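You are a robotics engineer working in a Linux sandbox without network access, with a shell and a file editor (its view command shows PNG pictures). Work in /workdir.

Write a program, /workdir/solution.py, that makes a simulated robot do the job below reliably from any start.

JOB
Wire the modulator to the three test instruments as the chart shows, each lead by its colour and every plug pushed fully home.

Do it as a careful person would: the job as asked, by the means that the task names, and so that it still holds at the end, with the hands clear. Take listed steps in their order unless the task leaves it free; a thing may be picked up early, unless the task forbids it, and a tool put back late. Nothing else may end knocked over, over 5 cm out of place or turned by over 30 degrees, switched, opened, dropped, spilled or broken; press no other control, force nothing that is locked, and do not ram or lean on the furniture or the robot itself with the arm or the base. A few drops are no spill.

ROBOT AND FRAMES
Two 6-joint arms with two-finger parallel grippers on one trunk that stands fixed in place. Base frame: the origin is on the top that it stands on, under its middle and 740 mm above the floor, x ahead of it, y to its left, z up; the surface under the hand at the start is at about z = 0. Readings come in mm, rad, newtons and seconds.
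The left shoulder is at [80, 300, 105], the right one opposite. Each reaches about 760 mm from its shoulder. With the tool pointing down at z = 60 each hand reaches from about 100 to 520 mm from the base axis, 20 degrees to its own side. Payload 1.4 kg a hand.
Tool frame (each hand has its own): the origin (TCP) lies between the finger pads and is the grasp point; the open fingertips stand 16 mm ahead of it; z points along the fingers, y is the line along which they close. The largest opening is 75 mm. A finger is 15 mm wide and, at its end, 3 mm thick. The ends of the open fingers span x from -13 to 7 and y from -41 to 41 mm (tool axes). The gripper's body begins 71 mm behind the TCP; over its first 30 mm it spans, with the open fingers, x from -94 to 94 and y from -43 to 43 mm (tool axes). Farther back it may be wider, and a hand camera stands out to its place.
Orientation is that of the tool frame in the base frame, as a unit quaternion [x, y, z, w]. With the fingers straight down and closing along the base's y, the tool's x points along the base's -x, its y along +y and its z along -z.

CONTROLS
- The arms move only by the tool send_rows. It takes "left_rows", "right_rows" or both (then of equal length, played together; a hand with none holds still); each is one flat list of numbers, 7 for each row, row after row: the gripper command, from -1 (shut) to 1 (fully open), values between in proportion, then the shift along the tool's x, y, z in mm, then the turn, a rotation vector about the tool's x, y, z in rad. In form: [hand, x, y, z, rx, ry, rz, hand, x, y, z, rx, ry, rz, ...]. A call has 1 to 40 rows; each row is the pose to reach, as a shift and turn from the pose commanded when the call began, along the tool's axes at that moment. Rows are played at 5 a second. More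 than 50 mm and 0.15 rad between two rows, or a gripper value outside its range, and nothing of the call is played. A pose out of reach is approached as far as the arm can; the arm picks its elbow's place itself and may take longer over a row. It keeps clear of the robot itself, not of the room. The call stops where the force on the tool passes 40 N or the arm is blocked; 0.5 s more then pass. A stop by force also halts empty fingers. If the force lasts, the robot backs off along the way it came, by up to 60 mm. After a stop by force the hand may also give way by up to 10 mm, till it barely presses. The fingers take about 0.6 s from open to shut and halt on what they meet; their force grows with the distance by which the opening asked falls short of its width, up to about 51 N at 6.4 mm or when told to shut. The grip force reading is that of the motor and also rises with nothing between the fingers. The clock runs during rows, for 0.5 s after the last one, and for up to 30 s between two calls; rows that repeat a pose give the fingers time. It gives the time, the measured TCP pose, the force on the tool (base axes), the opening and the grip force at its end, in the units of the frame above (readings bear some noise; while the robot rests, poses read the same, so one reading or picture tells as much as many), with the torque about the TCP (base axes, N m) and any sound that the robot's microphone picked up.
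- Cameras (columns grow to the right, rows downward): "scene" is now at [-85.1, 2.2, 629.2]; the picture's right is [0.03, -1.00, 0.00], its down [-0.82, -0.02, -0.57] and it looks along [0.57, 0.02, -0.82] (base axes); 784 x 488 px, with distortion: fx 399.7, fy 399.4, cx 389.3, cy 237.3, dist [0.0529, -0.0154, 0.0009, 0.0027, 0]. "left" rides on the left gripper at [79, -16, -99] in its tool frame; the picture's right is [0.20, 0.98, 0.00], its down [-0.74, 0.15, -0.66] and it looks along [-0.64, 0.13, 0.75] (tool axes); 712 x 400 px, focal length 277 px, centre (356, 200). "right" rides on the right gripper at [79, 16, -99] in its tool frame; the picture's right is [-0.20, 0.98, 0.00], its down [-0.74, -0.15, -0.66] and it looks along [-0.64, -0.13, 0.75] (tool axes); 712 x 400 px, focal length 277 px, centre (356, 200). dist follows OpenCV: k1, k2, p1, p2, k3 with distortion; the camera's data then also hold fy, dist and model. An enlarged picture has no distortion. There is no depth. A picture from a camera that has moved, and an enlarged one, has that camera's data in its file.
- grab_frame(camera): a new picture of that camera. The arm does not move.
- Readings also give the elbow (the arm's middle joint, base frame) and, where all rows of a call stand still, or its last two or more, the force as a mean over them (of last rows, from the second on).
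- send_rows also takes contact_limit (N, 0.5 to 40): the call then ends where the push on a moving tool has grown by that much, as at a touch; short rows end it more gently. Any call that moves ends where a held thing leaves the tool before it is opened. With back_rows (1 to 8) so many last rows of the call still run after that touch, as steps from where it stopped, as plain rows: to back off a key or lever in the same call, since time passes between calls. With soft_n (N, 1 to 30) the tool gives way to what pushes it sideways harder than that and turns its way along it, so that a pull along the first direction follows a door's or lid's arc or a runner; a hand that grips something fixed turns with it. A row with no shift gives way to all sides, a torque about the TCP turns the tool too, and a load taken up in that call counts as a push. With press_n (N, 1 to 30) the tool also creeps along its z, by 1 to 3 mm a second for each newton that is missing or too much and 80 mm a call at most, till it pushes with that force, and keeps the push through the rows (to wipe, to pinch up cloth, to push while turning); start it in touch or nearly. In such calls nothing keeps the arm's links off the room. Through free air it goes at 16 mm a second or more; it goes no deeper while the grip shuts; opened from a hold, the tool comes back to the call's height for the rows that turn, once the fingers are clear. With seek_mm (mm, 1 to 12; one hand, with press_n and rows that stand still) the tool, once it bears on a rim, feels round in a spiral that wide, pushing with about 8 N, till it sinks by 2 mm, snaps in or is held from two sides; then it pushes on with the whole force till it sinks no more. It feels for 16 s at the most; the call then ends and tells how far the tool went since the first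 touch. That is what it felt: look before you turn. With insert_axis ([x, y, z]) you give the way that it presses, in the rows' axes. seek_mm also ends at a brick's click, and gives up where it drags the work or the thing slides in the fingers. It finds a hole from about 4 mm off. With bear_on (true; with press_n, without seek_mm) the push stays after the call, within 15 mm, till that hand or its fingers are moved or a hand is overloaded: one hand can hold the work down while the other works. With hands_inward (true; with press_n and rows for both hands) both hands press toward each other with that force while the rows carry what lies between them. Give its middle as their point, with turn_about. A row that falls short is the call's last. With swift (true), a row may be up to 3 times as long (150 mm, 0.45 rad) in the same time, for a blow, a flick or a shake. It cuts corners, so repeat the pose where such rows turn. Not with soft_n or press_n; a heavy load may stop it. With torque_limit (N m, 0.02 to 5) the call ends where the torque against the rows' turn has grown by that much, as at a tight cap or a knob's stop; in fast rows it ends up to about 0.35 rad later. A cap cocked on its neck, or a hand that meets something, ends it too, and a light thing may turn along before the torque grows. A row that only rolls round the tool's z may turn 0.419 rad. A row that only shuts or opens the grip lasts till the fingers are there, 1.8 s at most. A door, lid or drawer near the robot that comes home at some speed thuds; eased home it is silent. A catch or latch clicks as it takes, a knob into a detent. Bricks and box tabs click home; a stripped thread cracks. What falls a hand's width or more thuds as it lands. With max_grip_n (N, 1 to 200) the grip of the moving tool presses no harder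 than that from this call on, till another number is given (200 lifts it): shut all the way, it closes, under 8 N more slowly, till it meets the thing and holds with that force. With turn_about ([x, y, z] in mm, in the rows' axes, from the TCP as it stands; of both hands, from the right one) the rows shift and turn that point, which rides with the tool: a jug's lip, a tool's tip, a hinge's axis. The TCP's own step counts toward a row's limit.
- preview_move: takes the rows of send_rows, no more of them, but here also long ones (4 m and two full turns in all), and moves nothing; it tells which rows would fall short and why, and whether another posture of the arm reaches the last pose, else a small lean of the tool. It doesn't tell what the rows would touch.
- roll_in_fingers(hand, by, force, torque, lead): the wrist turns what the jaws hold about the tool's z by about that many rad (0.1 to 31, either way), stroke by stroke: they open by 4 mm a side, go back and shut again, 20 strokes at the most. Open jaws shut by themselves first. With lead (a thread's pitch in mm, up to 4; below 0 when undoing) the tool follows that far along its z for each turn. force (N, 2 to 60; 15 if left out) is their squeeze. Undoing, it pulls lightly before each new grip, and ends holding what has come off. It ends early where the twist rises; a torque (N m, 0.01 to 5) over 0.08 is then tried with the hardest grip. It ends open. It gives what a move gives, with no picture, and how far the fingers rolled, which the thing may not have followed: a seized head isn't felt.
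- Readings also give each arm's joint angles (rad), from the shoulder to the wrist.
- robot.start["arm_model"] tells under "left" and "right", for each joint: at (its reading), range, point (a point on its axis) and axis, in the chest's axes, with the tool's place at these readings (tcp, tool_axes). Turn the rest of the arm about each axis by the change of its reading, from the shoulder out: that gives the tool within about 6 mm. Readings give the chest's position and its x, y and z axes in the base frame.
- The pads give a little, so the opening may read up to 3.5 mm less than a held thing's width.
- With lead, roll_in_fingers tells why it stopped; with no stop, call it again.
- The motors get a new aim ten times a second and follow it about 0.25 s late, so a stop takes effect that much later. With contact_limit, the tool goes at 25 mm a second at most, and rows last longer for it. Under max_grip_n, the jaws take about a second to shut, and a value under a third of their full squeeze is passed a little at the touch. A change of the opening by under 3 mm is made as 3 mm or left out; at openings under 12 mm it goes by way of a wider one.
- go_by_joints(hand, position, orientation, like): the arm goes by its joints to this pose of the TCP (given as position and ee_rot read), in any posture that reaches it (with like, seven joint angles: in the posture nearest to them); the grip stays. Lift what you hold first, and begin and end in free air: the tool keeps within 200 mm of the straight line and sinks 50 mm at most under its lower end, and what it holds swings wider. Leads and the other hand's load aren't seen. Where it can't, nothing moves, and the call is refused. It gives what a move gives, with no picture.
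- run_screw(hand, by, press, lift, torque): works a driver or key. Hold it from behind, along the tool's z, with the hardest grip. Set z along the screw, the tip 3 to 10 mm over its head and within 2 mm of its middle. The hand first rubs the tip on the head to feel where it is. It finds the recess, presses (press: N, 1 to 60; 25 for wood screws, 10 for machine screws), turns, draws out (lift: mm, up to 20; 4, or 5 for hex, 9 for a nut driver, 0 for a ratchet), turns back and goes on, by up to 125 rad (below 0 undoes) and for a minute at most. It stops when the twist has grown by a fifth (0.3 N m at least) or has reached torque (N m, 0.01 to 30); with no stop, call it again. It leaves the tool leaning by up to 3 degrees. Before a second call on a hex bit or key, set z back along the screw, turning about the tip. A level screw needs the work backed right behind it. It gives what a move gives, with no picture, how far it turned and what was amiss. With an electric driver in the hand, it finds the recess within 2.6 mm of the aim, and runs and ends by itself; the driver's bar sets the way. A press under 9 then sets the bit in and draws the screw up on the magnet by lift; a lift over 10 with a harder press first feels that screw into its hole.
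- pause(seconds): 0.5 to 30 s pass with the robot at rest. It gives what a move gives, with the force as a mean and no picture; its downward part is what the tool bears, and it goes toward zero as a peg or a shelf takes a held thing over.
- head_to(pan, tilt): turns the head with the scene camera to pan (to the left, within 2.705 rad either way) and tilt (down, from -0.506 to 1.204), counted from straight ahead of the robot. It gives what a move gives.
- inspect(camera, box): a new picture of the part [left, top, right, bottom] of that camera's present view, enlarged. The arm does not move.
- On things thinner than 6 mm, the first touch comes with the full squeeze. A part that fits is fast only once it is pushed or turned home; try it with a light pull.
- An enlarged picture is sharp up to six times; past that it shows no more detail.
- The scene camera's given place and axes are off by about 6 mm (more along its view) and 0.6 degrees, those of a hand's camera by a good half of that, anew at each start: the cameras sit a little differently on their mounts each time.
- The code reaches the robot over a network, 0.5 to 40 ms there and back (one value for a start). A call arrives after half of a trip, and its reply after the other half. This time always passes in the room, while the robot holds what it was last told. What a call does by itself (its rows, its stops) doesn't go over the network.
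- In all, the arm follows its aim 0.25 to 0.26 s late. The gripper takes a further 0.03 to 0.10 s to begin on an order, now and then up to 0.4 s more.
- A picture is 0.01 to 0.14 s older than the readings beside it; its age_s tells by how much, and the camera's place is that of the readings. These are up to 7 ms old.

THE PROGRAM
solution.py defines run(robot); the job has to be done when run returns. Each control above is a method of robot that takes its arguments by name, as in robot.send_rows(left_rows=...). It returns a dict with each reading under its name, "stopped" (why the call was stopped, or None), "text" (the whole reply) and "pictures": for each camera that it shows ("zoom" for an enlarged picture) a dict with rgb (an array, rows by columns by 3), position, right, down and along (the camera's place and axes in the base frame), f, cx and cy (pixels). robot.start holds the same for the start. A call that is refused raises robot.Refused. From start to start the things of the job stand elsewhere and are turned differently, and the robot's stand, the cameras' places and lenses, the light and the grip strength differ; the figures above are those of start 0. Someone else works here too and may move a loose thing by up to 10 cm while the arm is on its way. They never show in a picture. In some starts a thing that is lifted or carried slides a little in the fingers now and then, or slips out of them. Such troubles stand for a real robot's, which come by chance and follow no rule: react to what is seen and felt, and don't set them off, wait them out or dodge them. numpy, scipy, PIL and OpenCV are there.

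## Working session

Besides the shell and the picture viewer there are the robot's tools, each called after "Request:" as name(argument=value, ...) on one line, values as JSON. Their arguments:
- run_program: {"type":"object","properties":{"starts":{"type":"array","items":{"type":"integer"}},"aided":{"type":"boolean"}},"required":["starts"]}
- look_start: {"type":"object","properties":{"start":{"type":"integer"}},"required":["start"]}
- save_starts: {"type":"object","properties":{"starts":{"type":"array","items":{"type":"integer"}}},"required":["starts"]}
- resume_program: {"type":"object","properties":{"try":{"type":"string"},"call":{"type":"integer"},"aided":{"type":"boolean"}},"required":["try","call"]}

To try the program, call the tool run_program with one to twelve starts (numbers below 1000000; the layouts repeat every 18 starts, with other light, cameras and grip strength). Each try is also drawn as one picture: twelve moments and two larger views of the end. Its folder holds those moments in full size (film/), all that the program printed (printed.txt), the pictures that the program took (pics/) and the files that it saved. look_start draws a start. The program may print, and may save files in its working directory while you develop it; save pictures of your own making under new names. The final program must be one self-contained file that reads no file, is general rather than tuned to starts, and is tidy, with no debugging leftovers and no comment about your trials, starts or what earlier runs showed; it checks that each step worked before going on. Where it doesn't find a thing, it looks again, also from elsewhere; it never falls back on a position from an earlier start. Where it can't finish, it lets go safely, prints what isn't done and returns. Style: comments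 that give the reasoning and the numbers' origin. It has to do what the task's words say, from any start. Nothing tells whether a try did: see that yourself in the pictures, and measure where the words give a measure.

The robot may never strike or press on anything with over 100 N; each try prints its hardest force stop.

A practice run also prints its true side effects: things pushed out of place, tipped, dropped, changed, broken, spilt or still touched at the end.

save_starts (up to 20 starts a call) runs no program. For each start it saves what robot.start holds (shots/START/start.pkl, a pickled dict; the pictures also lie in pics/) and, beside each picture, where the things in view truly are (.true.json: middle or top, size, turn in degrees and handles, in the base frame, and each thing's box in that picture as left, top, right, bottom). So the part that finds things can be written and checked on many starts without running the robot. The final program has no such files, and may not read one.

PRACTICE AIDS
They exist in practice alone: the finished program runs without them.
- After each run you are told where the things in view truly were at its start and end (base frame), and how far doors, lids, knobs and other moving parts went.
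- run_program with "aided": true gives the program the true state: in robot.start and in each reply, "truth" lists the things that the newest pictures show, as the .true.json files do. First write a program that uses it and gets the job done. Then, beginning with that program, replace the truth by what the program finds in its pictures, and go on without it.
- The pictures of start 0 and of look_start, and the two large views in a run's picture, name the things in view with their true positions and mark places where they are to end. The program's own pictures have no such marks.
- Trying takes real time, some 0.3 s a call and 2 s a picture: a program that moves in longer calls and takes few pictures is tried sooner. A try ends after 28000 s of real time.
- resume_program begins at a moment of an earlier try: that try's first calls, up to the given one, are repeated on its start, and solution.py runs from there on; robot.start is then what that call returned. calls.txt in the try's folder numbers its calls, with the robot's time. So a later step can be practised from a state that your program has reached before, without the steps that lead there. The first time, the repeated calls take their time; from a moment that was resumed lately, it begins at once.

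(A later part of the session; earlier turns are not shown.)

View /workdir/runs/037_start236/film.png

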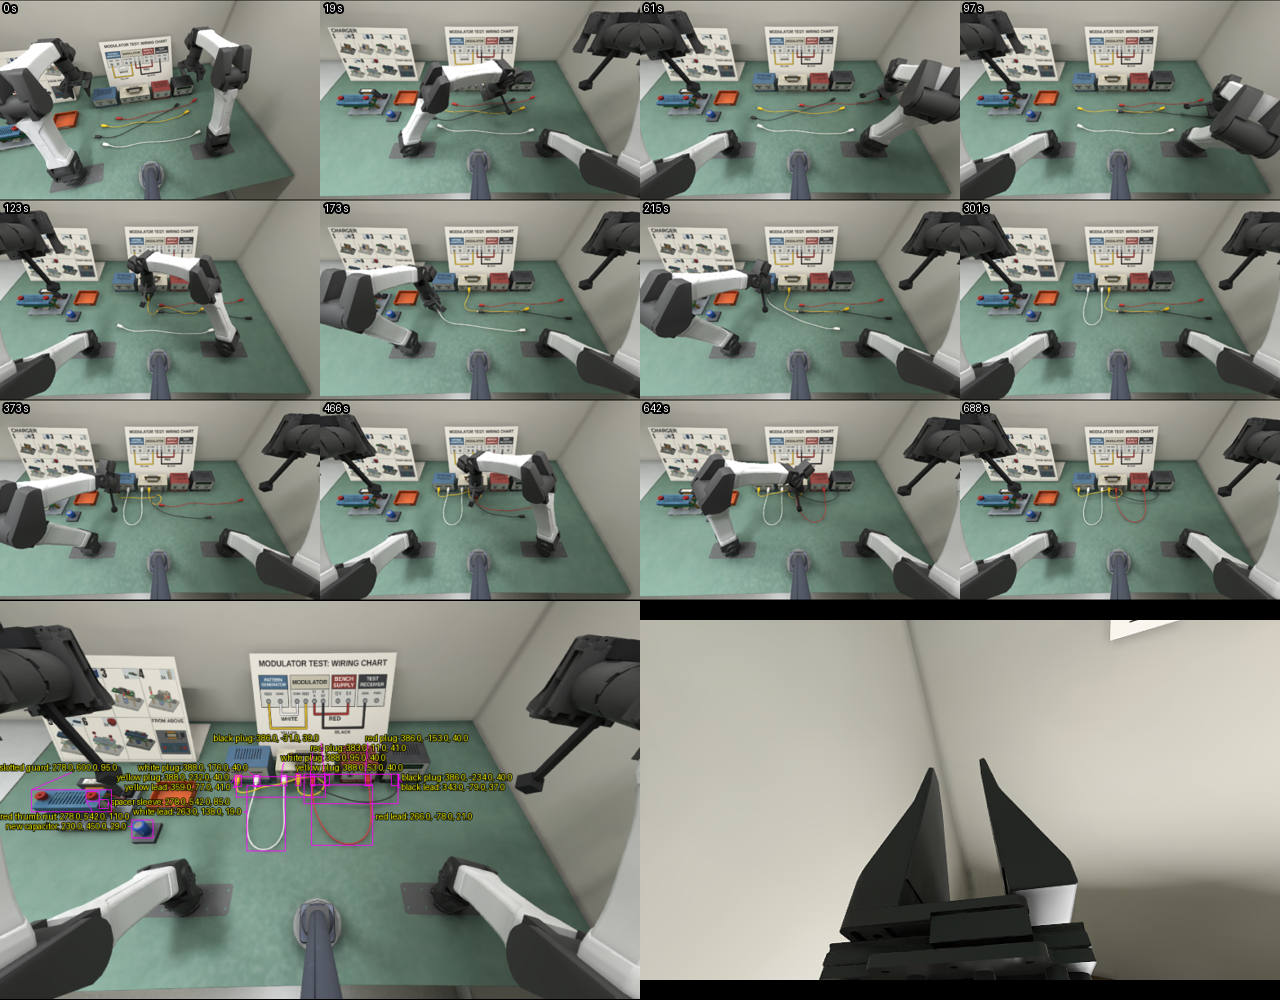

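```bash
cd /workdir && cat src/f_job.py
```

```text
# ---------------------------------------------------------------- the job

def grasp_pose(lean, flip, x, z):
    """The tool in a plug's frame, with the fingertips' middle at x and their lowest corner at z."""
    return flat_pose(x, 0, z + FINGER_REAR * np.sin(lean), flip) @ pose(R=leaning(lean)) @ pose((0, 0, -FINGER_END))


def plug_box(k):
    """What a plug in socket k takes up, with its stiff sleeve: near, far, right, left, height."""
    return -45, 0, SOCKET_Y[k] - 8, SOCKET_Y[k] + 8, SOCKET_Z + 8


# For plugging in. The fingers are broad plates: upright they would meet the cases' top edges before
# the plug is home, and leaning much more the hand's camera would meet the mat.
GRASP = grasp_pose(np.radians(40), 0, -19.7, -6.6)
# For laying a plug elsewhere. The tips stay 3 to 5 mm up, above most of a cord that lies beside it.
SHIFTING_GRASPS = [grasp_pose(lean, flip, x, z) for x, z in ((-14, -4), (-9, -2), (-19, -2))
                   for lean in (0.25, 0, 0.6) for flip in (0, np.pi)]
# For pulling a plug out by its cord, which is then treated like a plug's body lying at the same place.
CORD_GRASPS = [grasp_pose(lean, flip, -BODY_LENGTH / 2, -BODY_HALF) for lean in (0.15, 0.5) for flip in (0, np.pi)]
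HOVER = 55.0            # the highest place from which the hand's camera still sees the plug
# The held plug is measured here (socket frame): nose down, so that bare mat lies behind its outline.
CHECKPOINT = pose((-70, 0, -8), turn((0, 0.55, 0)))
# From there it rises and comes to the socket from above, so as to pass over a neighbour's cord and not push it ahead.
APPROACH = [shifted(CHECKPOINT, (4, 0, 20)), pose((-40, 0, 10), turn((0, 0.1, 0))), pose((-34, 0, 0))]
RELEASE_OPENING = 26.0  # lets go of the 14 mm body and stays clear of the next plug, 42 mm away
MIN_SLACK = 0.1         # rad: covers the joints' zero errors and sag
MIN_CLEARANCE = 4.0     # what the head's pictures may be off by, against the instruments
CLEAR = 0.45            # open plugs score over 0.6 in a survey, other things under 0.4
HOME = 0.8              # by how much a plug that is fully home may seem to stand out
CAUGHT = 2.0            # a plug has about 1.5 mm of play behind its catch; off it, it stands out by 2.6 or more
MAX_MOVES = 40

Plug = namedtuple("Plug", "colour pose clarity")
# To a socket or to a spot; the thing taken may be a piece of cord, and the aim may be to draw another plug along.
Move = namedtuple("Move", "plug hand grasp socket spot by_cord draws", defaults=(None, None, False, False))
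# A loose plug and its lead's other loose one (each None if not seen), its traced cord, and the length missing between them.
End = namedtuple("End", "colour plug partner cord unseen")
# Without a move to a socket, the end is to be laid or drawn elsewhere.
Option = namedtuple("Option", "end move draws", defaults=(None, False))


class Job:
    def __init__(self, robot):
        self.robot, self.readings = robot, dict(robot.start)
        self.hands = left, right = [Hand(robot, name, self.readings) for name in ("left", "right")]
        left.other, right.other = right, left
        self.scene = None       # the scene camera's whole picture
        self.row = None
        self.wiring = None      # colour: its two sockets
        self.serves = {}        # socket: the hands that can push a plug into it
        self.plugged = {}       # socket: colour
        self.proud = {}         # socket: by how much its plug stands out
        self.made = []          # all moves so far
        self.failures = []      # the moves that came to nothing
        self.seen_close = []    # the plugs' poses as the hands' cameras found them

    # ------------------------------------------------------------ getting one's bearings

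    def socket(self, k):
        return self.row @ pose((0, SOCKET_Y[k], SOCKET_Z))

    def park(self, hand):
        """High and drawn back, where the arm hides least of the mat."""
        T = flat_pose(290, hand.side * 360, 370, hand.side * 0.28) @ pose(R=leaning(1.1))
        try:
            hand.travel(T, step=45)
        except Setback as setback:
            print(f"Parking the {hand.name} hand: {setback}")
            hand.swing_to(T)

    def turn_head(self, pan, tilt):
        self.readings.update(self.robot.head_to(pan=pan, tilt=tilt))
        self.scene = View(self.robot.grab_frame(camera="scene")["pictures"]["scene"])

    def enlarge(self, points):
        """A scene picture of these points of the row frame."""
        box = self.scene.box_round(self.scene.project(apply(self.row, points)))
        return View(self.robot.inspect(camera="scene", box=box)["pictures"]["zoom"])

    def sight(self, hand):
        """Find the tool's true pose from the instruments' fronts in its camera."""
        view = hand.look()
        found = track_row(view, inv(view.T) @ self.row, apply(inv(self.row), hand.tool()[:3, 3]))
        if found is not None:
            hand.sighted(self.row @ inv(found) @ inv(hand.mount))
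        return found is not None

    def calibrate(self, hand):
        """The camera's place from the fingertips against the mat, then the joints' errors from the row."""
        for y in (190, 130, 70):
            attempt(hand.travel, flat_pose(min(self.row[0, 3] - 125, 300), hand.side * y, 130, -hand.side * 0.3) @ pose(R=leaning(0.1)))
            mount, share = fit_mount(hand.look(apply(hand.tool(), (5, 0, 8)), 32), hand.mount, FULL_OPENING)
            if share > 0.45:
                hand.mount = mount
                break
        for y, yaw in ((170, 0), (60, -0.3), (-40, 0.4), (120, 0.2), (0, 0)):
            T = self.row @ flat_pose(-100, hand.side * y, 80, hand.side * yaw) @ pose(R=leaning(0.6))
            if len(hand.sightings) < 3 and hand.slack(T) > MIN_SLACK and hand.reaches(T):
                attempt(hand.go, T)
                self.sight(hand)
        if not hand.sightings:
            raise Setback(f"the {hand.name} camera does not find the instruments")

    def prepare(self):
        for hand in self.hands:
            self.park(hand)
        for pan, tilt in ((0, 0.95), (0.2, 0.85), (-0.2, 0.85), (0, 0.75)):
            self.turn_head(pan, tilt)
            self.row = locate_row(self.scene)
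            if self.row is not None:
                self.wiring = read_chart(self.enlarge(chart_plane(*grid((-260, 260), (80, 240)).T)), self.row)
            if self.wiring:
                break
        else:
            raise Setback("the instruments and their chart are not to be seen")
        for hand in self.hands:
            self.calibrate(hand)
            self.park(hand)
        for k in sum(self.wiring.values(), ()):
            self.serves[k] = [hand for hand in self.hands if self.can_serve(hand, k)]

    def surveys(self):
        """Looks at the mat: from the head, also at its edges if a plug is missing, and at last with the hands."""
        def survey(views, looking=None):
            return Survey(self.row, views, sum((hand.spheres(hand is not looking) for hand in self.hands), [(np.zeros(3), 65)]))

        (near, right), (far, left) = AREA
        views = [self.enlarge(grid((90 - self.row[0, 3], far), sides, (0,))) for sides in ((-470, -30), (-50, 390))]
        seen = survey(views)
        if any(sum(clarity > CLEAR for clarity, _ in seen.plugs(colour)) < len(self.open_sockets(colour)) for colour in COLOURS):
            self.turn_head(0, 1.15)
            seen = survey([self.enlarge(grid((near, far), (y - 240, y + 240), (0,))) for y in (right + 240, left - 240)] + views)
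            self.turn_head(0, 0.95)
        yield seen
        for hand in self.hands:
            # From over the middle, towards the foot of the other arm.
            T = flat_pose(240, hand.side * 30, 170, -hand.side * 1.9) @ pose(R=leaning(0))
            if hand.reaches(T):
                attempt(hand.travel, T)
                seen = survey([hand.look()], hand)
                self.park(hand)
                yield seen

    def check_seats(self):
        """A cord that was tugged may have drawn its plug out again, wholly or in part."""
        out = {k: standing_out(self.enlarge([(-10, SOCKET_Y[k], SOCKET_Z)]), self.row, k) for k in self.plugged}
        self.plugged = {k: colour for k, colour in self.plugged.items() if out[k] is not None}
        self.proud = {k: out[k] for k in self.plugged if out[k] > HOME}

    # ------------------------------------------------------------ planning

    def clearance(self, T, opening=30.0, load=np.zeros((0, 3)), boxes=None):
        """How far the hand at T, and these points that it carries, keep off what stands on the bench."""
        if boxes is None:
            boxes = [(0, CASE_DEPTH, right, left, top) for left, right, top in CASES] + BESIDE + [plug_box(k) for k in self.plugged]
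        x0, x1, y0, y1, top = np.array(boxes).T
        x, y, z = apply(inv(self.row) @ T, np.r_[hand_points(opening), load]).T[..., None]
        return np.max([x0 - x, x - x1, y0 - y, y - y1, z - top], 0).min()

    def ease(self, hand, G):
        """How well a hand can come down to a grasp G: the joints' slack, or -1."""
        return hand.slack(G, shifted(G, (0, 0, HOVER))) if self.clearance(G) > MIN_CLEARANCE else -1.0

    def comes_down(self, hand, *grasps):
        """Whether the way there is free, and the robot's own body leaves room for grasps that may turn out 8 mm off."""
        above, shifts = shifted(grasps[0], (0, 0, HOVER)), grid((-8, 8), (-8, 8), (0,))
        return (min(map(self.clearance, hand.route(hand.tool(), above)[:-1])) > 2 * MIN_CLEARANCE
                and hand.reaches(above, *(shifted(G, d) for G in grasps for d in shifts)))

    def can_serve(self, hand, k):
        S, chain = self.socket(k), hand.chain
        poses = [S @ P @ GRASP for P in (CHECKPOINT, *APPROACH, pose((-45, 0, 0)), np.eye(4))]
        postures = [chain.solve(T) for T in poses]
        if postures[-1] is not None:
            postures.append(chain.wound_up(postures[-1], MAX_PUSH * S[:3, 0], S[:3, 3]))
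        return min(map(chain.slack, postures)) > MIN_SLACK and hand.reaches(*poses)

    def open_sockets(self, colour):
        return [k for k in self.wiring[colour] if k not in self.plugged]

    def failed(self, plug, by_cord=False):
        """The moves that came to nothing with this plug where it lies now."""
        return [move for move in self.failures
                if move.plug.colour == plug.colour and move.by_cord == by_cord and gap(move.plug.pose @ MIDDLE, plug.pose @ MIDDLE)[0] < 25]

    def draws_made(self, colour):
        return sum(move.draws and move.plug.colour == colour for move in self.made)

    def idle_moves(self, colour):
        """How often this lead has been shifted since one of its plugs was last taken to a socket."""
        moves = [move for move in self.made[::-1] if move.plug.colour == colour]
        return next((count for count, move in enumerate(moves) if move.socket is not None), len(moves))

    def refined(self, P):
        """A plug that has been seen from close by, and still lies there, is known better from that."""
        return next((Q for Q in self.seen_close[::-1] if gap(P @ MIDDLE, Q @ MIDDLE)[0] < 10 and gap(P, Q)[1] < 0.15), P)

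    def loose_plugs(self, survey):
        plugs = []
        for colour in COLOURS:
            found = [Plug(colour, self.refined(P), clarity) for clarity, P in survey.plugs(colour)]
            found = [plug for plug in found if len(self.failed(plug)) < (5 if plug.clarity > CLEAR else 1)]
            plugs += found[:len(self.open_sockets(colour))]
        return plugs

    def loose_end(self, survey, colour, plug, partner):
        """The cord may run out of sight, so it is traced from both ends."""
        other, _ = self.other_end(colour, partner)
        forth, back = (np.zeros(0) if P is None else survey.trace(colour, P) for P in (plug and plug.pose, other))
        cord, unseen = (forth, 0) if len(forth) >= len(back) else (back[::-1], CORD_LENGTH - STEP * len(back))
        return End(colour, plug, partner, cord, unseen)

    def own_socket(self, end):
        """The ends keep their sides, so that the lead is not twisted."""
        P, partner = end.plug.pose, end.partner
        lies_left = P[1, 3] > partner.pose[1, 3] if partner else np.sin(heading(P)) > 0
        return self.open_sockets(end.colour)[0 if lies_left else -1]

    def slack(self, end):
        """How much nearer to the lead's other loose end this one comes when it is plugged in."""
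        if len(self.open_sockets(end.colour)) == 1 or not (end.partner or len(end.cord) > 20):
            return 0.0
        far = self.flat(end.partner.pose)[0] if end.partner else end.cord[-1]
        return abs(self.flat(end.plug.pose)[0] - far) - abs(1j * SOCKET_Y[self.own_socket(end)] - far)

    def direct_moves(self, end):
        """The ways to take a plug from where it lies to a socket, each with its merit."""
        plug, failed = end.plug, self.failed(end.plug)
        if sum(move.socket is not None for move in failed) >= 2:
            return
        for hand in self.hands:
            ease = self.ease(hand, plug.pose @ GRASP)
            reach = np.linalg.norm(plug.pose[:2, 3] - hand.chain.points[0, :2])     # the nearer hand is the more exact
            for k in self.open_sockets(end.colour):
                if ease > MIN_SLACK and hand in self.serves[k]:
                    merit = min(ease, 0.4) - reach / 1500 - 0.5 * sum(move.hand is hand for move in failed)
                    yield merit - 0.9 * (k != self.own_socket(end)), Move(plug, hand, GRASP, socket=k)

    def flat(self, T):
        """Place and heading in the row frame, each as x + iy."""
        T = inv(self.row) @ T
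        return complex(*T[:2, 3]), np.exp(1j * heading(T))

    def lying(self, place, way):
        return self.row @ flat_pose(place.real, place.imag, BODY_HALF, np.angle(way)) @ inv(MIDDLE)

    def other_end(self, colour, partner):
        """The pose of a lead's other plug, or None, and whether it is plugged in."""
        fixed = [self.socket(k) for k in self.wiring[colour] if k in self.plugged]
        return fixed[0] if fixed else partner and partner.pose, bool(fixed)

    def spots(self, survey, end):
        """Bare places from which the plug could go straight to a socket, those that ask least of the cord first."""
        plug, sockets = end.plug, self.open_sockets(end.colour)
        x, y, yaw = grid(range(-290, -60, 20), range(-275, 276, 25), np.radians(range(-162, 163, 18))).T
        places, ways, (place, way) = x + 1j * y, np.exp(1j * yaw), self.flat(plug.pose @ MIDDLE)
        # The cord is springy: a plug best stays where it is laid if it is swung round the lead's other end.
        other, fixed = self.other_end(end.colour, end.partner)
        anchor = place - CORD_LENGTH * way if other is None else self.flat(other @ pose((-45, 0, 0)))[0]
        chords, chord = places - anchor, place - anchor
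        room = survey.at(survey.room, on_mat(places[:, None] + ways[:, None] * (-16, 0, 19), BODY_HALF)).min(1)
< truncated lines 265-398 >
...ems():
                # A loose lead on this one would be hooked, so it goes first; close to the plug, it takes this one's turn.
                upper = [(abs(self.flat(above.plug.pose)[0] - end.cord[0]), k) for k, above in enumerate(ends)
                         if above.colour == other and above.plug and any(np.abs(above.cord - end.cord[0]) < 60)]
                close = bool(upper) and len(self.open_sockets(other)) == 2 and end.unseen + along[0] < 50
                ranks[i] -= 0.8 * bool(self.open_sockets(other)) + close
                if close:
                    ranks[min(upper)[1]] = max(ranks[min(upper)[1]], rank)
        return list(zip(ranks, ends))

    def options(self, survey):
        """Each thing that could be done next, with its merit."""
        ranked = self.ranked_ends(survey)
        # The loose plugs to which a plug in each open socket would bar the way.
        bars = {k: [end for _, end in ranked if end.plug and self.clearance(end.plug.pose @ GRASP, boxes=[plug_box(k)]) < 10]
                for k in self.serves if k not in self.plugged}
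        for merit, end in ranked:
            colour, plug, _, cord, _ = end
            idle = 0.4 * self.idle_moves(colour)
            if len(cord) > 4:
                in_the_way = cord[0].imag > cord[-1].imag and any((cord.imag > self.border(colour) + 15) & (cord.real > -235))
                if in_the_way and self.draws_made(colour) < 2:
                    yield 12 + merit, Option(end, draws=True)
                elif self.pinned(survey, end):
                    yield merit - idle, Option(end, draws=True)
                    merit -= 1.0
            if plug is None:
                yield merit - 1.5 - idle, Option(end, draws=True)
                continue
            merit -= 3 * max(0, 0.7 - plug.clarity) + 0.7 * len(self.failed(plug))
            crowded = 10 * max(0, survey.crowding(colour, plug.pose, apply(GRASP, (0, 0, FINGER_END))[0]) - 0.06)
            early = [k for k, barred in bars.items() if any(other is not end for other in barred)]
            direct = list(self.direct_moves(end))
            for more, move in direct:
                yield merit + more - crowded - 4.0 * (move.socket in early), Option(end, move)
            # A plug whose socket has to wait is shifted only if it is in the way itself.
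            waits = any(move.socket in early for _, move in direct) and not any(other is end for barred in bars.values() for other in barred)
            yield merit - 1.4 - idle - 4.0 * waits, Option(end)

    def best_move(self, survey):
        for _, (end, move, draws) in sorted(self.options(survey), key=lambda option: -option[0]):
            if move is None:
                move = not draws and self.transfer(survey, end.plug, self.spots(survey, end)) or self.pull(survey, end)
            elif not self.comes_down(move.hand, end.plug.pose @ GRASP):
                continue
            elif self.slack(end) > 0 and not (end.partner and self.holds(survey, end.partner)):
                # The other end would stay out of reach, and is more easily drawn out while this one is still loose.
                move = self.pull(survey, self.loose_end(survey, end.colour, end.partner, end.plug)) or move
            if move:
                return move
        return None

    # ------------------------------------------------------------ picking up and putting down

    def find_plug(self, hand, colour, P, near):
        """The plug's pose from the hand's camera, looked for round P, and more widely if it is not there."""
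        for radius, reach, span, enough in ((22, 70, 0.05, 0.55), (30, 90, 0.3, 0.38)) if near else ((34, 80, 0.3, 0.5), (55, 140, 0.7, 0.45)):
            view = hand.look((P @ MIDDLE)[:3, 3], radius)
            C = inv(view.T) @ P
            if span < 0.1:
                guesses = [about_middle(C, (x, 0, 0), (0, pitch, yaw)) for x, pitch, yaw in grid((-5, 0, 5), *[(-span, 0, span)] * 2)]
            else:
                # A twisted cord may keep the body rolled on one of its edges.
                C = inv(view.T) @ laid_flat(P)
                guesses = [about_middle(C, angles=(roll, pitch, yaw)) for yaw in np.linspace(-span, span, 9 if span < 0.5 else 15)
                           for roll, pitch in ((0, -0.15), (0, 0), (0, 0.15), (-0.4, 0), (0.4, 0), (np.pi / 4, 0))]
            for found, share in fit_plug(view, guesses, C, (0.3, 0.1, 0.3, 10, 10, 4), reach):
                same = near and gap(found @ MIDDLE, C @ MIDDLE)[0] < 9
                if share > enough and abs((view.T @ found @ MIDDLE)[2, 3] - BODY_HALF) < 15 and (same or has_colour(view, found, colour)):
                    return view.T @ found
        raise Setback("the plug is not where it was seen")

    def is_held(self, move):
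        """The pads give: the 14 mm body reads about 12.8, or 14.3 over its edges, and the 5 mm cord 1.5 to 3."""
        least, most = (0.8, 7) if move.by_cord else (11.5, 15.5)
        return not move.hand.opening and least < move.hand.reading("grip_width") < most

    def straddle_cord(self, move):
        hand, G = move.hand, move.plug.pose @ move.grasp
        hand.opening = 36.0     # for the errors of the head's picture and of the arm together
        hand.travel(shifted(G, (0, 0, 30)))
        hand.nudge(shifted(G, (0, 0, 8)))
        hand.touch_down(G)
        return move.plug.pose

    def straddle_plug(self, move):
        """Set the fingers round the plug; returns where it lies."""
        (colour, P, _), hand, grasp = move[:3]
        hand.opening = 30.0
        hand.travel(shifted(P @ grasp, (0, 0, HOVER)))
        P = self.find_plug(hand, colour, P, near=False)
        if self.clearance(laid_flat(P) @ grasp, 23) < 1:
            self.seen_close.append(laid_flat(P))
            raise Setback("there is no room for the fingers")
        hand.nudge(shifted(laid_flat(P) @ grasp, (0, 0, 15)))
        P = laid_flat(self.find_plug(hand, colour, P, near=True))
        # A narrow opening, so that a cord beside the plug stays outside the fingers.
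        hand.opening = 23.0
        hand.nudge(shifted(P @ grasp, (0, 0, 5)))
        hand.nudge(P @ grasp)
        return P

    def pick(self, move):
        P = self.straddle_cord(move) if move.by_cord else self.straddle_plug(move)
        move.hand.grip(0.0)
        if not self.is_held(move):
            move.hand.grip(RELEASE_OPENING)
            raise Setback("the fingers did not close on it alone")
        return P

    def draw_back(self, move):
        """A cord across the plug's nose would be carried off on the pin; 35 mm back, pin and nose are out from under it."""
        hand, back = move.hand, move.plug.pose[:3, :3] @ (-35, 0, 10)
        T = shifted(hand.tool(), back)
        if not move.by_cord and self.ease(hand, T) > MIN_SLACK and hand.reaches(T):
            hand.follow([shifted(hand.command, back)], step=15)

    def carry(self, move, goal):
        """As low as the way allows, so as not to strain the cord."""
        hand, load = move.hand, apply(inv(move.grasp), grid((-40, 0, PIN_LENGTH[move.plug.colour]), (0,), (-9, 7)))
        for height in (50 if move.by_cord else 70, 100, TRAVEL_HEIGHT + 10):
            if all(self.clearance(T, 14, load) > MIN_CLEARANCE for T in hand.route(hand.tool(), goal, height)):
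                break
        # A plug that is drawn along may snag; 18 N is more than the joints' friction shows.
        hand.limits = {"contact_limit": 18} if move.draws else {}
        try:
            hand.travel(goal, height, step=22)
        finally:
            hand.limits = {}
        if not self.is_held(move):
            raise Setback("it has slipped")

    def put_down(self, move, P):
        self.carry(move, shifted(P @ move.grasp, (0, 0, 12)))
        move.hand.nudge(shifted(P @ move.grasp, (0, 0, 4 if move.by_cord else 1)))
        move.hand.grip(RELEASE_OPENING)

    # ------------------------------------------------------------ plugging in

    def measure_held(self, hand):
        """The plug's pose in the tool frame, or None. The fingers fix its y and its yaw."""
        view = hand.look((hand.tool() @ inv(GRASP) @ MIDDLE)[:3, 3], 18)
        C, image = inv(GRASP @ hand.mount), against_mat(view)
        guesses = [about_middle(C, (x, 0, z), (roll, pitch, 0))
                   for x, z, roll, pitch in grid(range(-8, 9, 4), (-4, 0, 4), (0, np.pi / 4), np.linspace(-0.3, 0.3, 9))]
        for found, share in fit_plug(view, guesses, C, (0.5, 0.1, 0.005, 3, 0.1, 3), 35, lambda C: held_outline(C, hand.mount)):
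            # A crease of the body or the gap between the fingers can pass for the outline. Only the true top
            # edge has the mat's hue above it and another below; the cases mirror that hue, but are much darker.
            D, outline = inv(C) @ found, held_outline(found, hand.mount)
            _, y, z = (outline[0] @ D[:3, :3].T).T
            uv, inward = edge_frame(view, found, outline)
            above, below = (pixels_at(image, (uv + d * inward)[(z > 5) & (np.abs(y) < 5)]) for d in (-8, 12))
            edge = (np.ptp(above, axis=1) < 0.06) & (above[:, 1] > -0.8) & (np.ptp(below, axis=1) > 0.09)
            if share > 0.35 and edge.sum() > len(edge) / 2:
                # The pin is round, so only where it points counts.
                return inv(GRASP) @ pose(D[:3, 3], turn((0, -np.arcsin(D[2, 0]), 0)))
        return None

    def plug_in(self, move):
        hand, S = move.hand, self.socket(move.socket)
        held = inv(GRASP)
        self.carry(move, S @ CHECKPOINT @ GRASP)
        # A second and a third try aim a little off, in case the pin is not quite where it is measured.
        for retry, aside in enumerate((0, 0.9, -0.9)):
            # A cord on the mat behind the plug spoils the picture; then it is taken from elsewhere.
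            for step, (x, y) in enumerate(((0, 0), (-12, 12), (-12, -12))):
                if retry or step:
                    hand.go(S @ pose((x, y, 0)) @ CHECKPOINT @ GRASP, step=20)
                measured = self.measure_held(hand)
                if measured is not None:
                    held = measured
                    break
            if not self.is_held(move) or self.clearance(S @ inv(held), 14) < 1 or gap(GRASP @ held, np.eye(4))[1] > 0.33:
                raise Setback("the plug sits badly in the fingers")
            insertion = Insertion(hand, S @ pose((0, 0, aside)), held, PIN_LENGTH[move.plug.colour], self.sight)
            hand.go(*(S @ P @ inv(held) for P in APPROACH), insertion.aim(-16), step=20)
            insertion.enter()
            if insertion.drive_home():
                return self.leave_plugged(move)
        raise Setback("the plug does not go in")

    def leave_plugged(self, move):
        self.plugged[move.socket] = move.plug.colour
        move.hand.grip(RELEASE_OPENING)
        move.hand.follow([move.hand.command @ pose((0, 0, -45))], step=15)

    def take_in_socket(self, move):
        hand, G = move.hand, move.plug.pose @ GRASP
        hand.opening = RELEASE_OPENING
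        hand.travel(G @ pose((0, 0, -45)))
        for back in (45, 20, 6, 0):
            self.sight(hand)
            hand.nudge(G @ pose((0, 0, -back)))
        hand.grip(0.0)
        if not self.is_held(move):
            hand.grip(RELEASE_OPENING)
            raise Setback("the fingers did not close on it alone")

    def press_again(self, move):
        """Push home a plug that its cord has drawn a little way out."""
        self.take_in_socket(move)
        hand = move.hand
        Insertion(hand, self.socket(move.socket), inv(hand.tool()) @ move.plug.pose, PIN_LENGTH[move.plug.colour], self.sight).seat()
        self.leave_plugged(move)

    # ------------------------------------------------------------ the whole

    def withdraw(self, move, lay):
        """After a setback: back away from the fronts, and lay a held plug down where it was taken."""
        hand = move.hand
        try:
            ahead = apply(inv(self.row), hand.tool()[:3, 3])[0] + 75
            if lay is not None and ahead > 0:
                hand.follow([shifted(hand.command, -ahead * self.row[:3, 0])], step=10)
            if lay is not None and self.is_held(move):
                self.put_down(move, lay)
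        except Setback as setback:
            print(f"While withdrawing: {setback}")
        if not hand.opening:
            hand.grip(RELEASE_OPENING)

    def make(self, move):
        lay = None
        self.made.append(move)
        try:
            if move.socket in self.plugged:
                self.press_again(move)
            else:
                lay = self.pick(move)
                self.draw_back(move)
                if move.socket is None:
                    self.put_down(move, move.spot)
                else:
                    self.plug_in(move)
        except Setback as setback:
            print(f"The {move.plug.colour} {'cord' if move.by_cord else 'plug'}: {setback}")
            self.failures.append(move)
            self.withdraw(move, lay)
        self.park(move.hand)

    def next_move(self):
        """The loose plugs come first, since their cords may still tug at those that are in."""
        self.check_seats()
        if len(self.plugged) < len(self.serves):
            for move in filter(None, map(self.best_move, self.surveys())):
                return move
            if self.failures:
                # Nothing else is left, and what has failed before may work now.
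                self.failures.clear()
                return self.next_move()
        for k, out in self.proud.items():
            plug = Plug(self.plugged[k], self.socket(k) @ pose((-out, 0, 0)), 1.0)
            if sum(gap(move.plug.pose, plug.pose)[0] < 10 for move in self.made) < (3 if out > CAUGHT else 1):
                return Move(plug, max(self.serves[k], key=lambda hand: hand.side * plug.pose[1, 3]), GRASP, socket=k)
        return None

    def work(self):
        self.prepare()
        for move in islice(iter(self.next_move, None), MAX_MOVES):
            self.make(move)

    def let_go(self):
        """Open both hands and take them out of the way, as far as that can be done."""
        for hand in self.hands:
            try:
                hand.grip(max(hand.opening, RELEASE_OPENING))
                self.park(hand)
            except Setback as setback:
                print(f"The {hand.name} hand stays where it is: {setback}")

    def report(self):
        if not self.wiring:
            print("Not done: no lead is plugged in.")
        for colour in self.wiring or ():
            missing = [k + 1 for k in self.open_sockets(colour)]
            print(f"Not done: no {colour} plug in socket {missing}, counted from the left." if missing else f"The {colour} lead is in.")
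        for k, out in self.proud.items():
            print(f"{'Not done' if out > CAUGHT else 'In doubt'}: the plug in socket {k + 1} seems to stand out by {out:.1f} mm.")
```

```bash
cd /workdir && sed -n 260,402p src/f_job.py; cat t_f.py; ls runs/037_start236 runs/037_start236/film; ls runs/037_start236/pics | grep -v json | tr '\n' ' ' | cut -c1-6000
```

```text
        # The cord is springy: a plug best stays where it is laid if it is swung round the lead's other end.
        other, fixed = self.other_end(end.colour, end.partner)
        anchor = place - CORD_LENGTH * way if other is None else self.flat(other @ pose((-45, 0, 0)))[0]
        chords, chord = places - anchor, place - anchor
        room = survey.at(survey.room, on_mat(places[:, None] + ways[:, None] * (-16, 0, 19), BODY_HALF)).min(1)
        costs = (np.abs(places - place) / 130 + 1.5 * np.abs(np.angle(ways * chord / (way * chords + 1e-9)))
                 + np.maximum(0, abs(chord) - np.abs(chords)) / 100 + np.maximum(0, 28 - room) / 5)
        allowed = (np.abs(places - place) > 35) & (x + self.row[0, 3] > 150)
        if fixed:
            allowed &= np.abs(chords) < max(CORD_LENGTH - 50, abs(chord))
        # The cord may still turn the plug when it is let go; where it has done so before, more is allowed for.
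        used = np.array([self.flat(move.spot @ MIDDLE)[0] for move in self.made if move.spot is not None and move.plug.colour == plug.colour])
        turns = np.array([0, -0.3, 0.3]) * (2 if any(np.abs(used - place) < 25) else 1)
        costs += 0.5 * (np.abs(places[:, None] - used) < 30).sum(1)
        for i in np.flatnonzero(allowed)[np.argsort(costs[allowed])][:1500]:
            spot = self.lying(places[i], ways[i])
            grasps = [about_middle(spot, angles=(0, 0, turned)) @ GRASP for turned in turns]
            if any(all(self.ease(hand, G) > 2 * MIN_SLACK for G in grasps) and self.comes_down(hand, *grasps)
                   for hand in self.hands if any(hand in self.serves[k] for k in sockets)):
                yield spot

    def holds(self, survey, plug, by_cord=False):
        """The hands and grasps that could take a plug or a piece of cord just to move it, the best first."""
        sure, doubtful = [], []
        for grasp, hand in product(CORD_GRASPS if by_cord else SHIFTING_GRASPS, self.hands):
            G = plug.pose @ grasp
            ease = self.ease(hand, G)
            if ease > MIN_SLACK / 2 and self.comes_down(hand, G):
                again = sum(move.hand is hand and gap(move.grasp, grasp)[1] < 0.1 for move in self.failed(plug, by_cord))
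                crowding = survey.crowding(plug.colour, plug.pose, apply(grasp, (0, 0, FINGER_END))[0])
                merit = min(ease, 0.3) + min(self.clearance(G), 12) / 40 - 0.2 * again - crowding
                (doubtful if again or ease < MIN_SLACK else sure).append((round(merit, 1), hand, grasp))
        return [hold[1:] for hold in sorted(sure or doubtful, key=lambda hold: -hold[0])]

    def transfer(self, survey, plug, spots, by_cord=False):
        """The move to the first of these spots that one of the holds allows, or None."""
        holds = self.holds(survey, plug, by_cord)
        for spot in islice(spots, 25 if holds else 0):
            for hand, grasp in holds:
                if self.ease(hand, spot @ grasp) > MIN_SLACK:
                    # The wrist must not take the long way round, which would wind the cord on the fingers.
                    route = hand.route(plug.pose @ grasp, spot @ grasp, 0)
                    swing = np.ptp(np.unwrap([heading(T @ inv(grasp)) for T in route]))
                    if swing < 3.3 and self.comes_down(hand, spot @ grasp):
                        return Move(plug, hand, grasp, spot=spot, by_cord=by_cord)
        return None

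    def border(self, colour):
        """The row's y beyond which the loops of leads that are yet to be plugged in to the left will lie."""
        left = [max(sockets) for other, sockets in self.wiring.items() if self.open_sockets(other) and max(sockets) < min(self.wiring[colour])]
        return SOCKET_Y[max(left)] - 60 if left else np.inf

    def remoteness(self, colour, places):
        """How far these places lie outside the part of the mat from which a plug is easily taken to its socket."""
        trunk, *arms = (self.flat(pose(p))[0] for p in [np.zeros(3)] + [hand.chain.points[0] for hand in self.hands])
        right = np.clip(SOCKET_Y[max(self.wiring[colour])] - 310, -430, -230)
        beyond = [places.real + 90, places.imag - 230, right - places.imag, 0.3 * (trunk.real + 210 - places.real)]
        return np.maximum(0, beyond + [160 - np.abs(places - trunk)] + [210 - np.abs(places - arm) for arm in arms]).sum(0)

    def pinned(self, survey, end):
        """How much of this cord has to come out from under other leads before its plug is carried off, or 0."""
        colour, _, _, cord, unseen = end
        goal, length = complex(-110, SOCKET_Y[self.open_sockets(colour)].mean()), 0
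        for other, along in survey.lying_over(colour, cord).items():
            # Carried back over that lead, the plug hooks it. That may pull it out, unless there is cord to spare.
            hooks = survey.at(survey.shares[other], on_mat(np.linspace(cord[0], goal, 300), BODY_HALF)).max() > 0.5
            place, fixed = cord[max(0, int(along[0] / STEP))], -45 + 1j * SOCKET_Y[[k for k in self.wiring[other] if k in self.plugged]]
            # A lead with a loose end would only be dragged along; it matters just where it lies on the plug itself.
            on_plug = unseen + along[0] < (20 if len(fixed) == 2 else -10)
            if on_plug or hooks and any(np.abs(goal - fixed) > np.abs(place - fixed) + unseen + along[0] - 40):
                length = max(length, along[-1], STEP)
        return length

    def handles(self, survey, end, pinned):
        """Where a lead can be taken to draw its plug out: index along the cord, the piece, and whether that is cord."""
        colour, _, partner, cord, unseen = end
        if partner:
            yield len(cord) + 5, partner, False
        # From a socket the cord hangs in the air for some 130 mm.
        last = (CORD_LENGTH - unseen - 130) / STEP if len(self.open_sockets(colour)) == 1 else np.inf
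        for i in range(int(pinned / STEP) + (7 if pinned else 2), int(min(len(cord) - 2, last)), 3):
            piece = Plug(colour, self.lying(cord[i], cord[i - 2] - cord[i + 2]), 1.0)
            if survey.crowding(colour, piece.pose, -BODY_LENGTH / 2) < 0.03:
                yield i, piece, True

    def pull(self, survey, end):
        """A move that draws a plug into the open, by its cord or by the lead's other plug; or None."""
        colour, _, partner, cord, unseen = end
        if len(cord) < 5 or self.draws_made(colour) >= 10:
            return None
        pinned, (other, fixed) = self.pinned(survey, end), self.other_end(colour, partner)
        start = cord[0] + (cord[0] - cord[2]) / (2 * STEP) * (unseen + 26)      # the plug's middle
        goals = grid(range(-290, -60, 20), range(-460, 361, 20)) @ (1, 1j)
        goals = goals[(goals.real + self.row[0, 3] > 180) & (survey.at(survey.open, on_mat(goals, BODY_HALF)) > 25)]
        # Other leads' plugs stand out in this, and their cords count half.
        clutter, choices = blur(survey.others(colour), 7), []
        for i, piece, by_cord in self.handles(survey, end, pinned):
            place, way = self.flat(piece.pose @ MIDDLE)
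            # Links of 50 mm stand for the cord's stiffness.
            chains = towed(np.r_[place, cord[:max(0, i - 5):10][::-1], start], goals)
            ends, links, travel = chains[:, -1], np.exp(1j * np.angle(chains[:, 1] - goals)), np.abs(goals - place)
            ways = links if by_cord else 0.3 - links      # a plug is turned a little towards the fronts
            # Some 200 mm of cord is lifted and laid down again. What is behind the fingers is pushed ahead or folded up.
            behind = by_cord * (CORD_LENGTH - unseen - STEP * i + 26)
            lifted = np.linspace(goals - links * min(behind, 100), chains[:, :5][:, -1], 60)
            costs = (self.remoteness(colour, ends) + 1.5 * np.maximum(0, ends.imag - self.border(colour))
                     + np.maximum(0, (pinned + 70 if pinned else 30) - np.abs(ends - start))
                     + 60 * survey.at(clutter, on_mat(ends, BODY_HALF)) + 80 * survey.at(clutter, on_mat(lifted, BODY_HALF)).max(0)
                     + 3 * np.maximum(0, 30 - survey.at(survey.open, on_mat(lifted[0], BODY_HALF)))
                     + 0.15 * travel + 15 * np.abs(np.angle(ways / way)) + 0.3 * np.minimum(travel, behind)
                     + 20 * by_cord + 40 * len(self.failed(piece, by_cord)))
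            if fixed:
                costs[np.abs(goals - self.flat(other @ pose((-45, 0, 0)))[0]) > CORD_LENGTH - unseen - STEP * i - 20] = np.inf
            order = [k for k in np.argsort(costs)[:25] if costs[k] < np.inf and abs(ends[k] - start) > 25]
            if order:
                choices.append((costs[order[0]], piece, [self.lying(goals[k], ways[k]) for k in order], by_cord))
        moves = (self.transfer(survey, *choice[1:]) for choice in sorted(choices, key=lambda choice: choice[0]))
        return next((move._replace(draws=True) for move in moves if move), None)

    def ranked_ends(self, survey):
        """The loose ends, each with how soon it is due.

        The leads lie side by side across the mat, and a finished one hangs over them in a loop that reaches 215 mm
        from the fronts. So those for the right are first towed out of the way, and the sockets are then filled from
        left to right: no plug has to be fetched from under a loop, or carried back over one.
        """
        plugs, ends, ranks = self.loose_plugs(survey), [], []
        for colour in COLOURS:
            sockets = self.open_sockets(colour)
            pair = ([plug for plug in plugs if plug.colour == colour] + [None, None])[:2]
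            for plug, partner in (pair, pair[::-1])[:len(sockets)]:
                ends.append(self.loose_end(survey, colour, plug, partner))
                ranks.append(-6.0 * (self.border(colour) < np.inf) - 3.0 * (len(sockets) == 1) + SOCKET_Y[sockets[0]] / 300)
                if plug and len(sockets) == 2:
                    # Plugs near the fronts go first, before a cord from a socket comes to lie on them,
                    # and so does the end that leaves less slack, which would bulge out over other leads.
                    ranks[-1] += self.flat(plug.pose)[0].real / 200 - max(0, self.slack(ends[-1])) / 150
        for i, (end, rank) in enumerate(zip(ends, list(ranks))):
            for other, along in survey.lying_over(end.colour, end.cord).items():
                # A loose lead on this one would be hooked, so it goes first; close to the plug, it takes this one's turn.
                upper = [(abs(self.flat(above.plug.pose)[0] - end.cord[0]), k) for k, above in enumerate(ends)
                         if above.colour == other and above.plug and any(np.abs(above.cord - end.cord[0]) < 60)]
                close = bool(upper) and len(self.open_sockets(other)) == 2 and end.unseen + along[0] < 50
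# pictures of a final-build run: run lo hi kind(scene zooms 's', hand 'h') step
import sys,json,glob,cv2,numpy as np
from mont import mont
run,lo,hi,kind=sys.argv[1],int(sys.argv[2]),int(sys.argv[3]),sys.argv[4];step=int(sys.argv[5]) if len(sys.argv)>5 else 1
out=[]
for f in sorted(glob.glob(f'runs/{run}/pics/*.json'),key=lambda f:int(f.split('/')[-1].split('_')[0])):
    n=int(f.split('/')[-1].split('_')[0])
    if not lo<=n<=hi: continue
    j=json.load(open(f));j=j.get('camera',j) if isinstance(j.get('camera'),dict) else j
    z=j['position'][2];zoom='zoom' in f
    k='s' if z>550 and zoom and j['f']<1700 else 'e' if z>550 else 'z' if zoom else 'h'
    if k in kind: out.append((n,k,f[:-4]+'png'))
out=out[::step];print([(n,k) for n,k,_ in out])
ims=[]
for n,k,f in out[:20]:
    im=cv2.imread(f)[...,::-1]
    if k in 'hz': im=im[::-1,::-1]
    im=cv2.resize(np.ascontiguousarray(im),(400,240));cv2.putText(im,str(n),(5,25),0,.8,(255,255,0),2);ims.append(im)
mont('pics/m.png',ims,4,.9)
runs/037_start236:
calls.txt
film
film.png
pics
printed.txt
solution.py

runs/037_start236/film:
00_0s.png
01_19s.png
02_61s.png
03_97s.png
04_123s.png
05_173s.png
06_215s.png
07_301s.png
08_373s.png
09_466s.png
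10_642s.png
11_688s.png
000_left.png 000_right.png 000_scene.png 005_scene.png 006_zoom.png 009_zoom.png 012_left.png 015_left.png 019_left.png 023_zoom.png 026_right.png 029_right.png 033_right.png 046_zoom.png 047_zoom.png 058_zoom.png 061_zoom.png 074_zoom.png 075_zoom.png 085_zoom.png 087_zoom.png 100_zoom.png 101_zoom.png 105_zoom.png 107_zoom.png 116_zoom.png 118_right.png 120_right.png 122_right.png 124_right.png 127_right.png 129_right.png 131_right.png 133_right.png 135_right.png 137_right.png 140_right.png 142_right.png 144_right.png 156_zoom.png 157_zoom.png 158_zoom.png 181_zoom.png 183_zoom.png 194_zoom.png 195_zoom.png 196_zoom.png 200_zoom.png 202_zoom.png 210_zoom.png 212_left.png 214_left.png 216_left.png 218_left.png 221_left.png 223_left.png 225_left.png 239_zoom.png 241_left.png 243_left.png 245_left.png 248_left.png 250_left.png 252_left.png 254_left.png 256_left.png 258_left.png 270_zoom.png 271_zoom.png 272_zoom.png 273_zoom.png 277_zoom.png 279_zoom.png 287_zoom.png 289_left.png 291_left.png 293_left.png 295_left.png 297_left.png 299_left.png 301_left.png 303_left.png 305_left.png 307_left.png 309_left.png 320_zoom.png 321_zoom.png 322_zoom.png 323_zoom.png 324_zoom.png 328_zoom.png 330_zoom.png 338_zoom.png 340_right.png 342_right.png 344_right.png 346_right.png 348_right.png 350_right.png 352_right.png 354_right.png 363_zoom.png 364_zoom.png 365_zoom.png 366_zoom.png 367_zoom.png 368_zoom.png 371_zoom.png 373_zoom.png 381_zoom.png 383_left.png 385_left.png 387_left.png 389_left.png 391_left.png 393_left.png 395_left.png 398_left.png 409_zoom.png 410_zoom.png 411_zoom.png 412_zoom.png 413_zoom.png 414_zoom.png 415_zoom.png 419_zoom.png 421_zoom.png 428_zoom.png 430_right.png 432_right.png 434_right.png 436_right.png 438_right.png 440_right.png 443_right.png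 445_right.png 447_right.png 462_zoom.png 465_right.png 467_right.png 469_right.png 471_right.png 473_right.png 475_right.png 477_right.png 479_right.png 494_zoom.png 496_right.png 498_right.png 500_right.png 502_right.png 504_right.png 506_right.png 508_right.png 510_right.png 512_right.png 514_right.png 516_right.png 518_right.png 520_right.png 522_right.png 524_right.png 536_zoom.png 537_zoom.png 538_zoom.png 539_zoom.png 540_zoom.png 541_zoom.png 542_zoom.png 543_zoom.png 546_zoom.png 548_zoom.png 555_zoom.png 558_right.png 560_right.png 562_right.png 564_right.png 566_right.png 568_right.png 570_right.png 572_right.png 581_zoom.png 582_zoom.png 583_zoom.png 584_zoom.png 585_zoom.png 586_zoom.png 587_zoom.png 588_zoom.png 589_zoom.png 611_zoom.png 614_zoom.png 624_zoom.png 625_zoom.png 626_zoom.png 627_zoom.png 628_zoom.png 629_zoom.png 630_zoom.png 631_zoom.png 632_zoom.png 635_zoom.png 637_zoom.png 643_zoom.png 645_right.png 647_right.png 649_right.png 651_right.png 653_right.png 655_right.png 657_right.png 659_right.png 671_zoom.png 672_zoom.png 673_zoom.png 674_zoom.png 675_zoom.png 676_zoom.png 677_zoom.png 678_zoom.png 680_right.png 682_right.png 684_right.png 686_right.png 697_zoom.png 698_zoom.png 699_zoom.png 700_zoom.png 701_zoom.png 702_zoom.png 703_zoom.png 704_zoom.png 706_left.png 708_left.png 711_left.png 713_left.png 724_zoom.png 725_zoom.png 726_zoom.png 727_zoom.png 728_zoom.png 729_zoom.png 730_zoom.png 731_zoom.png 733_right.png 735_right.png 737_right.png 739_right.png 752_zoom.png 753_zoom.png 754_zoom.png 755_zoom.png 756_zoom.png 757_zoom.png 758_zoom.png 759_zoom.png 
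```

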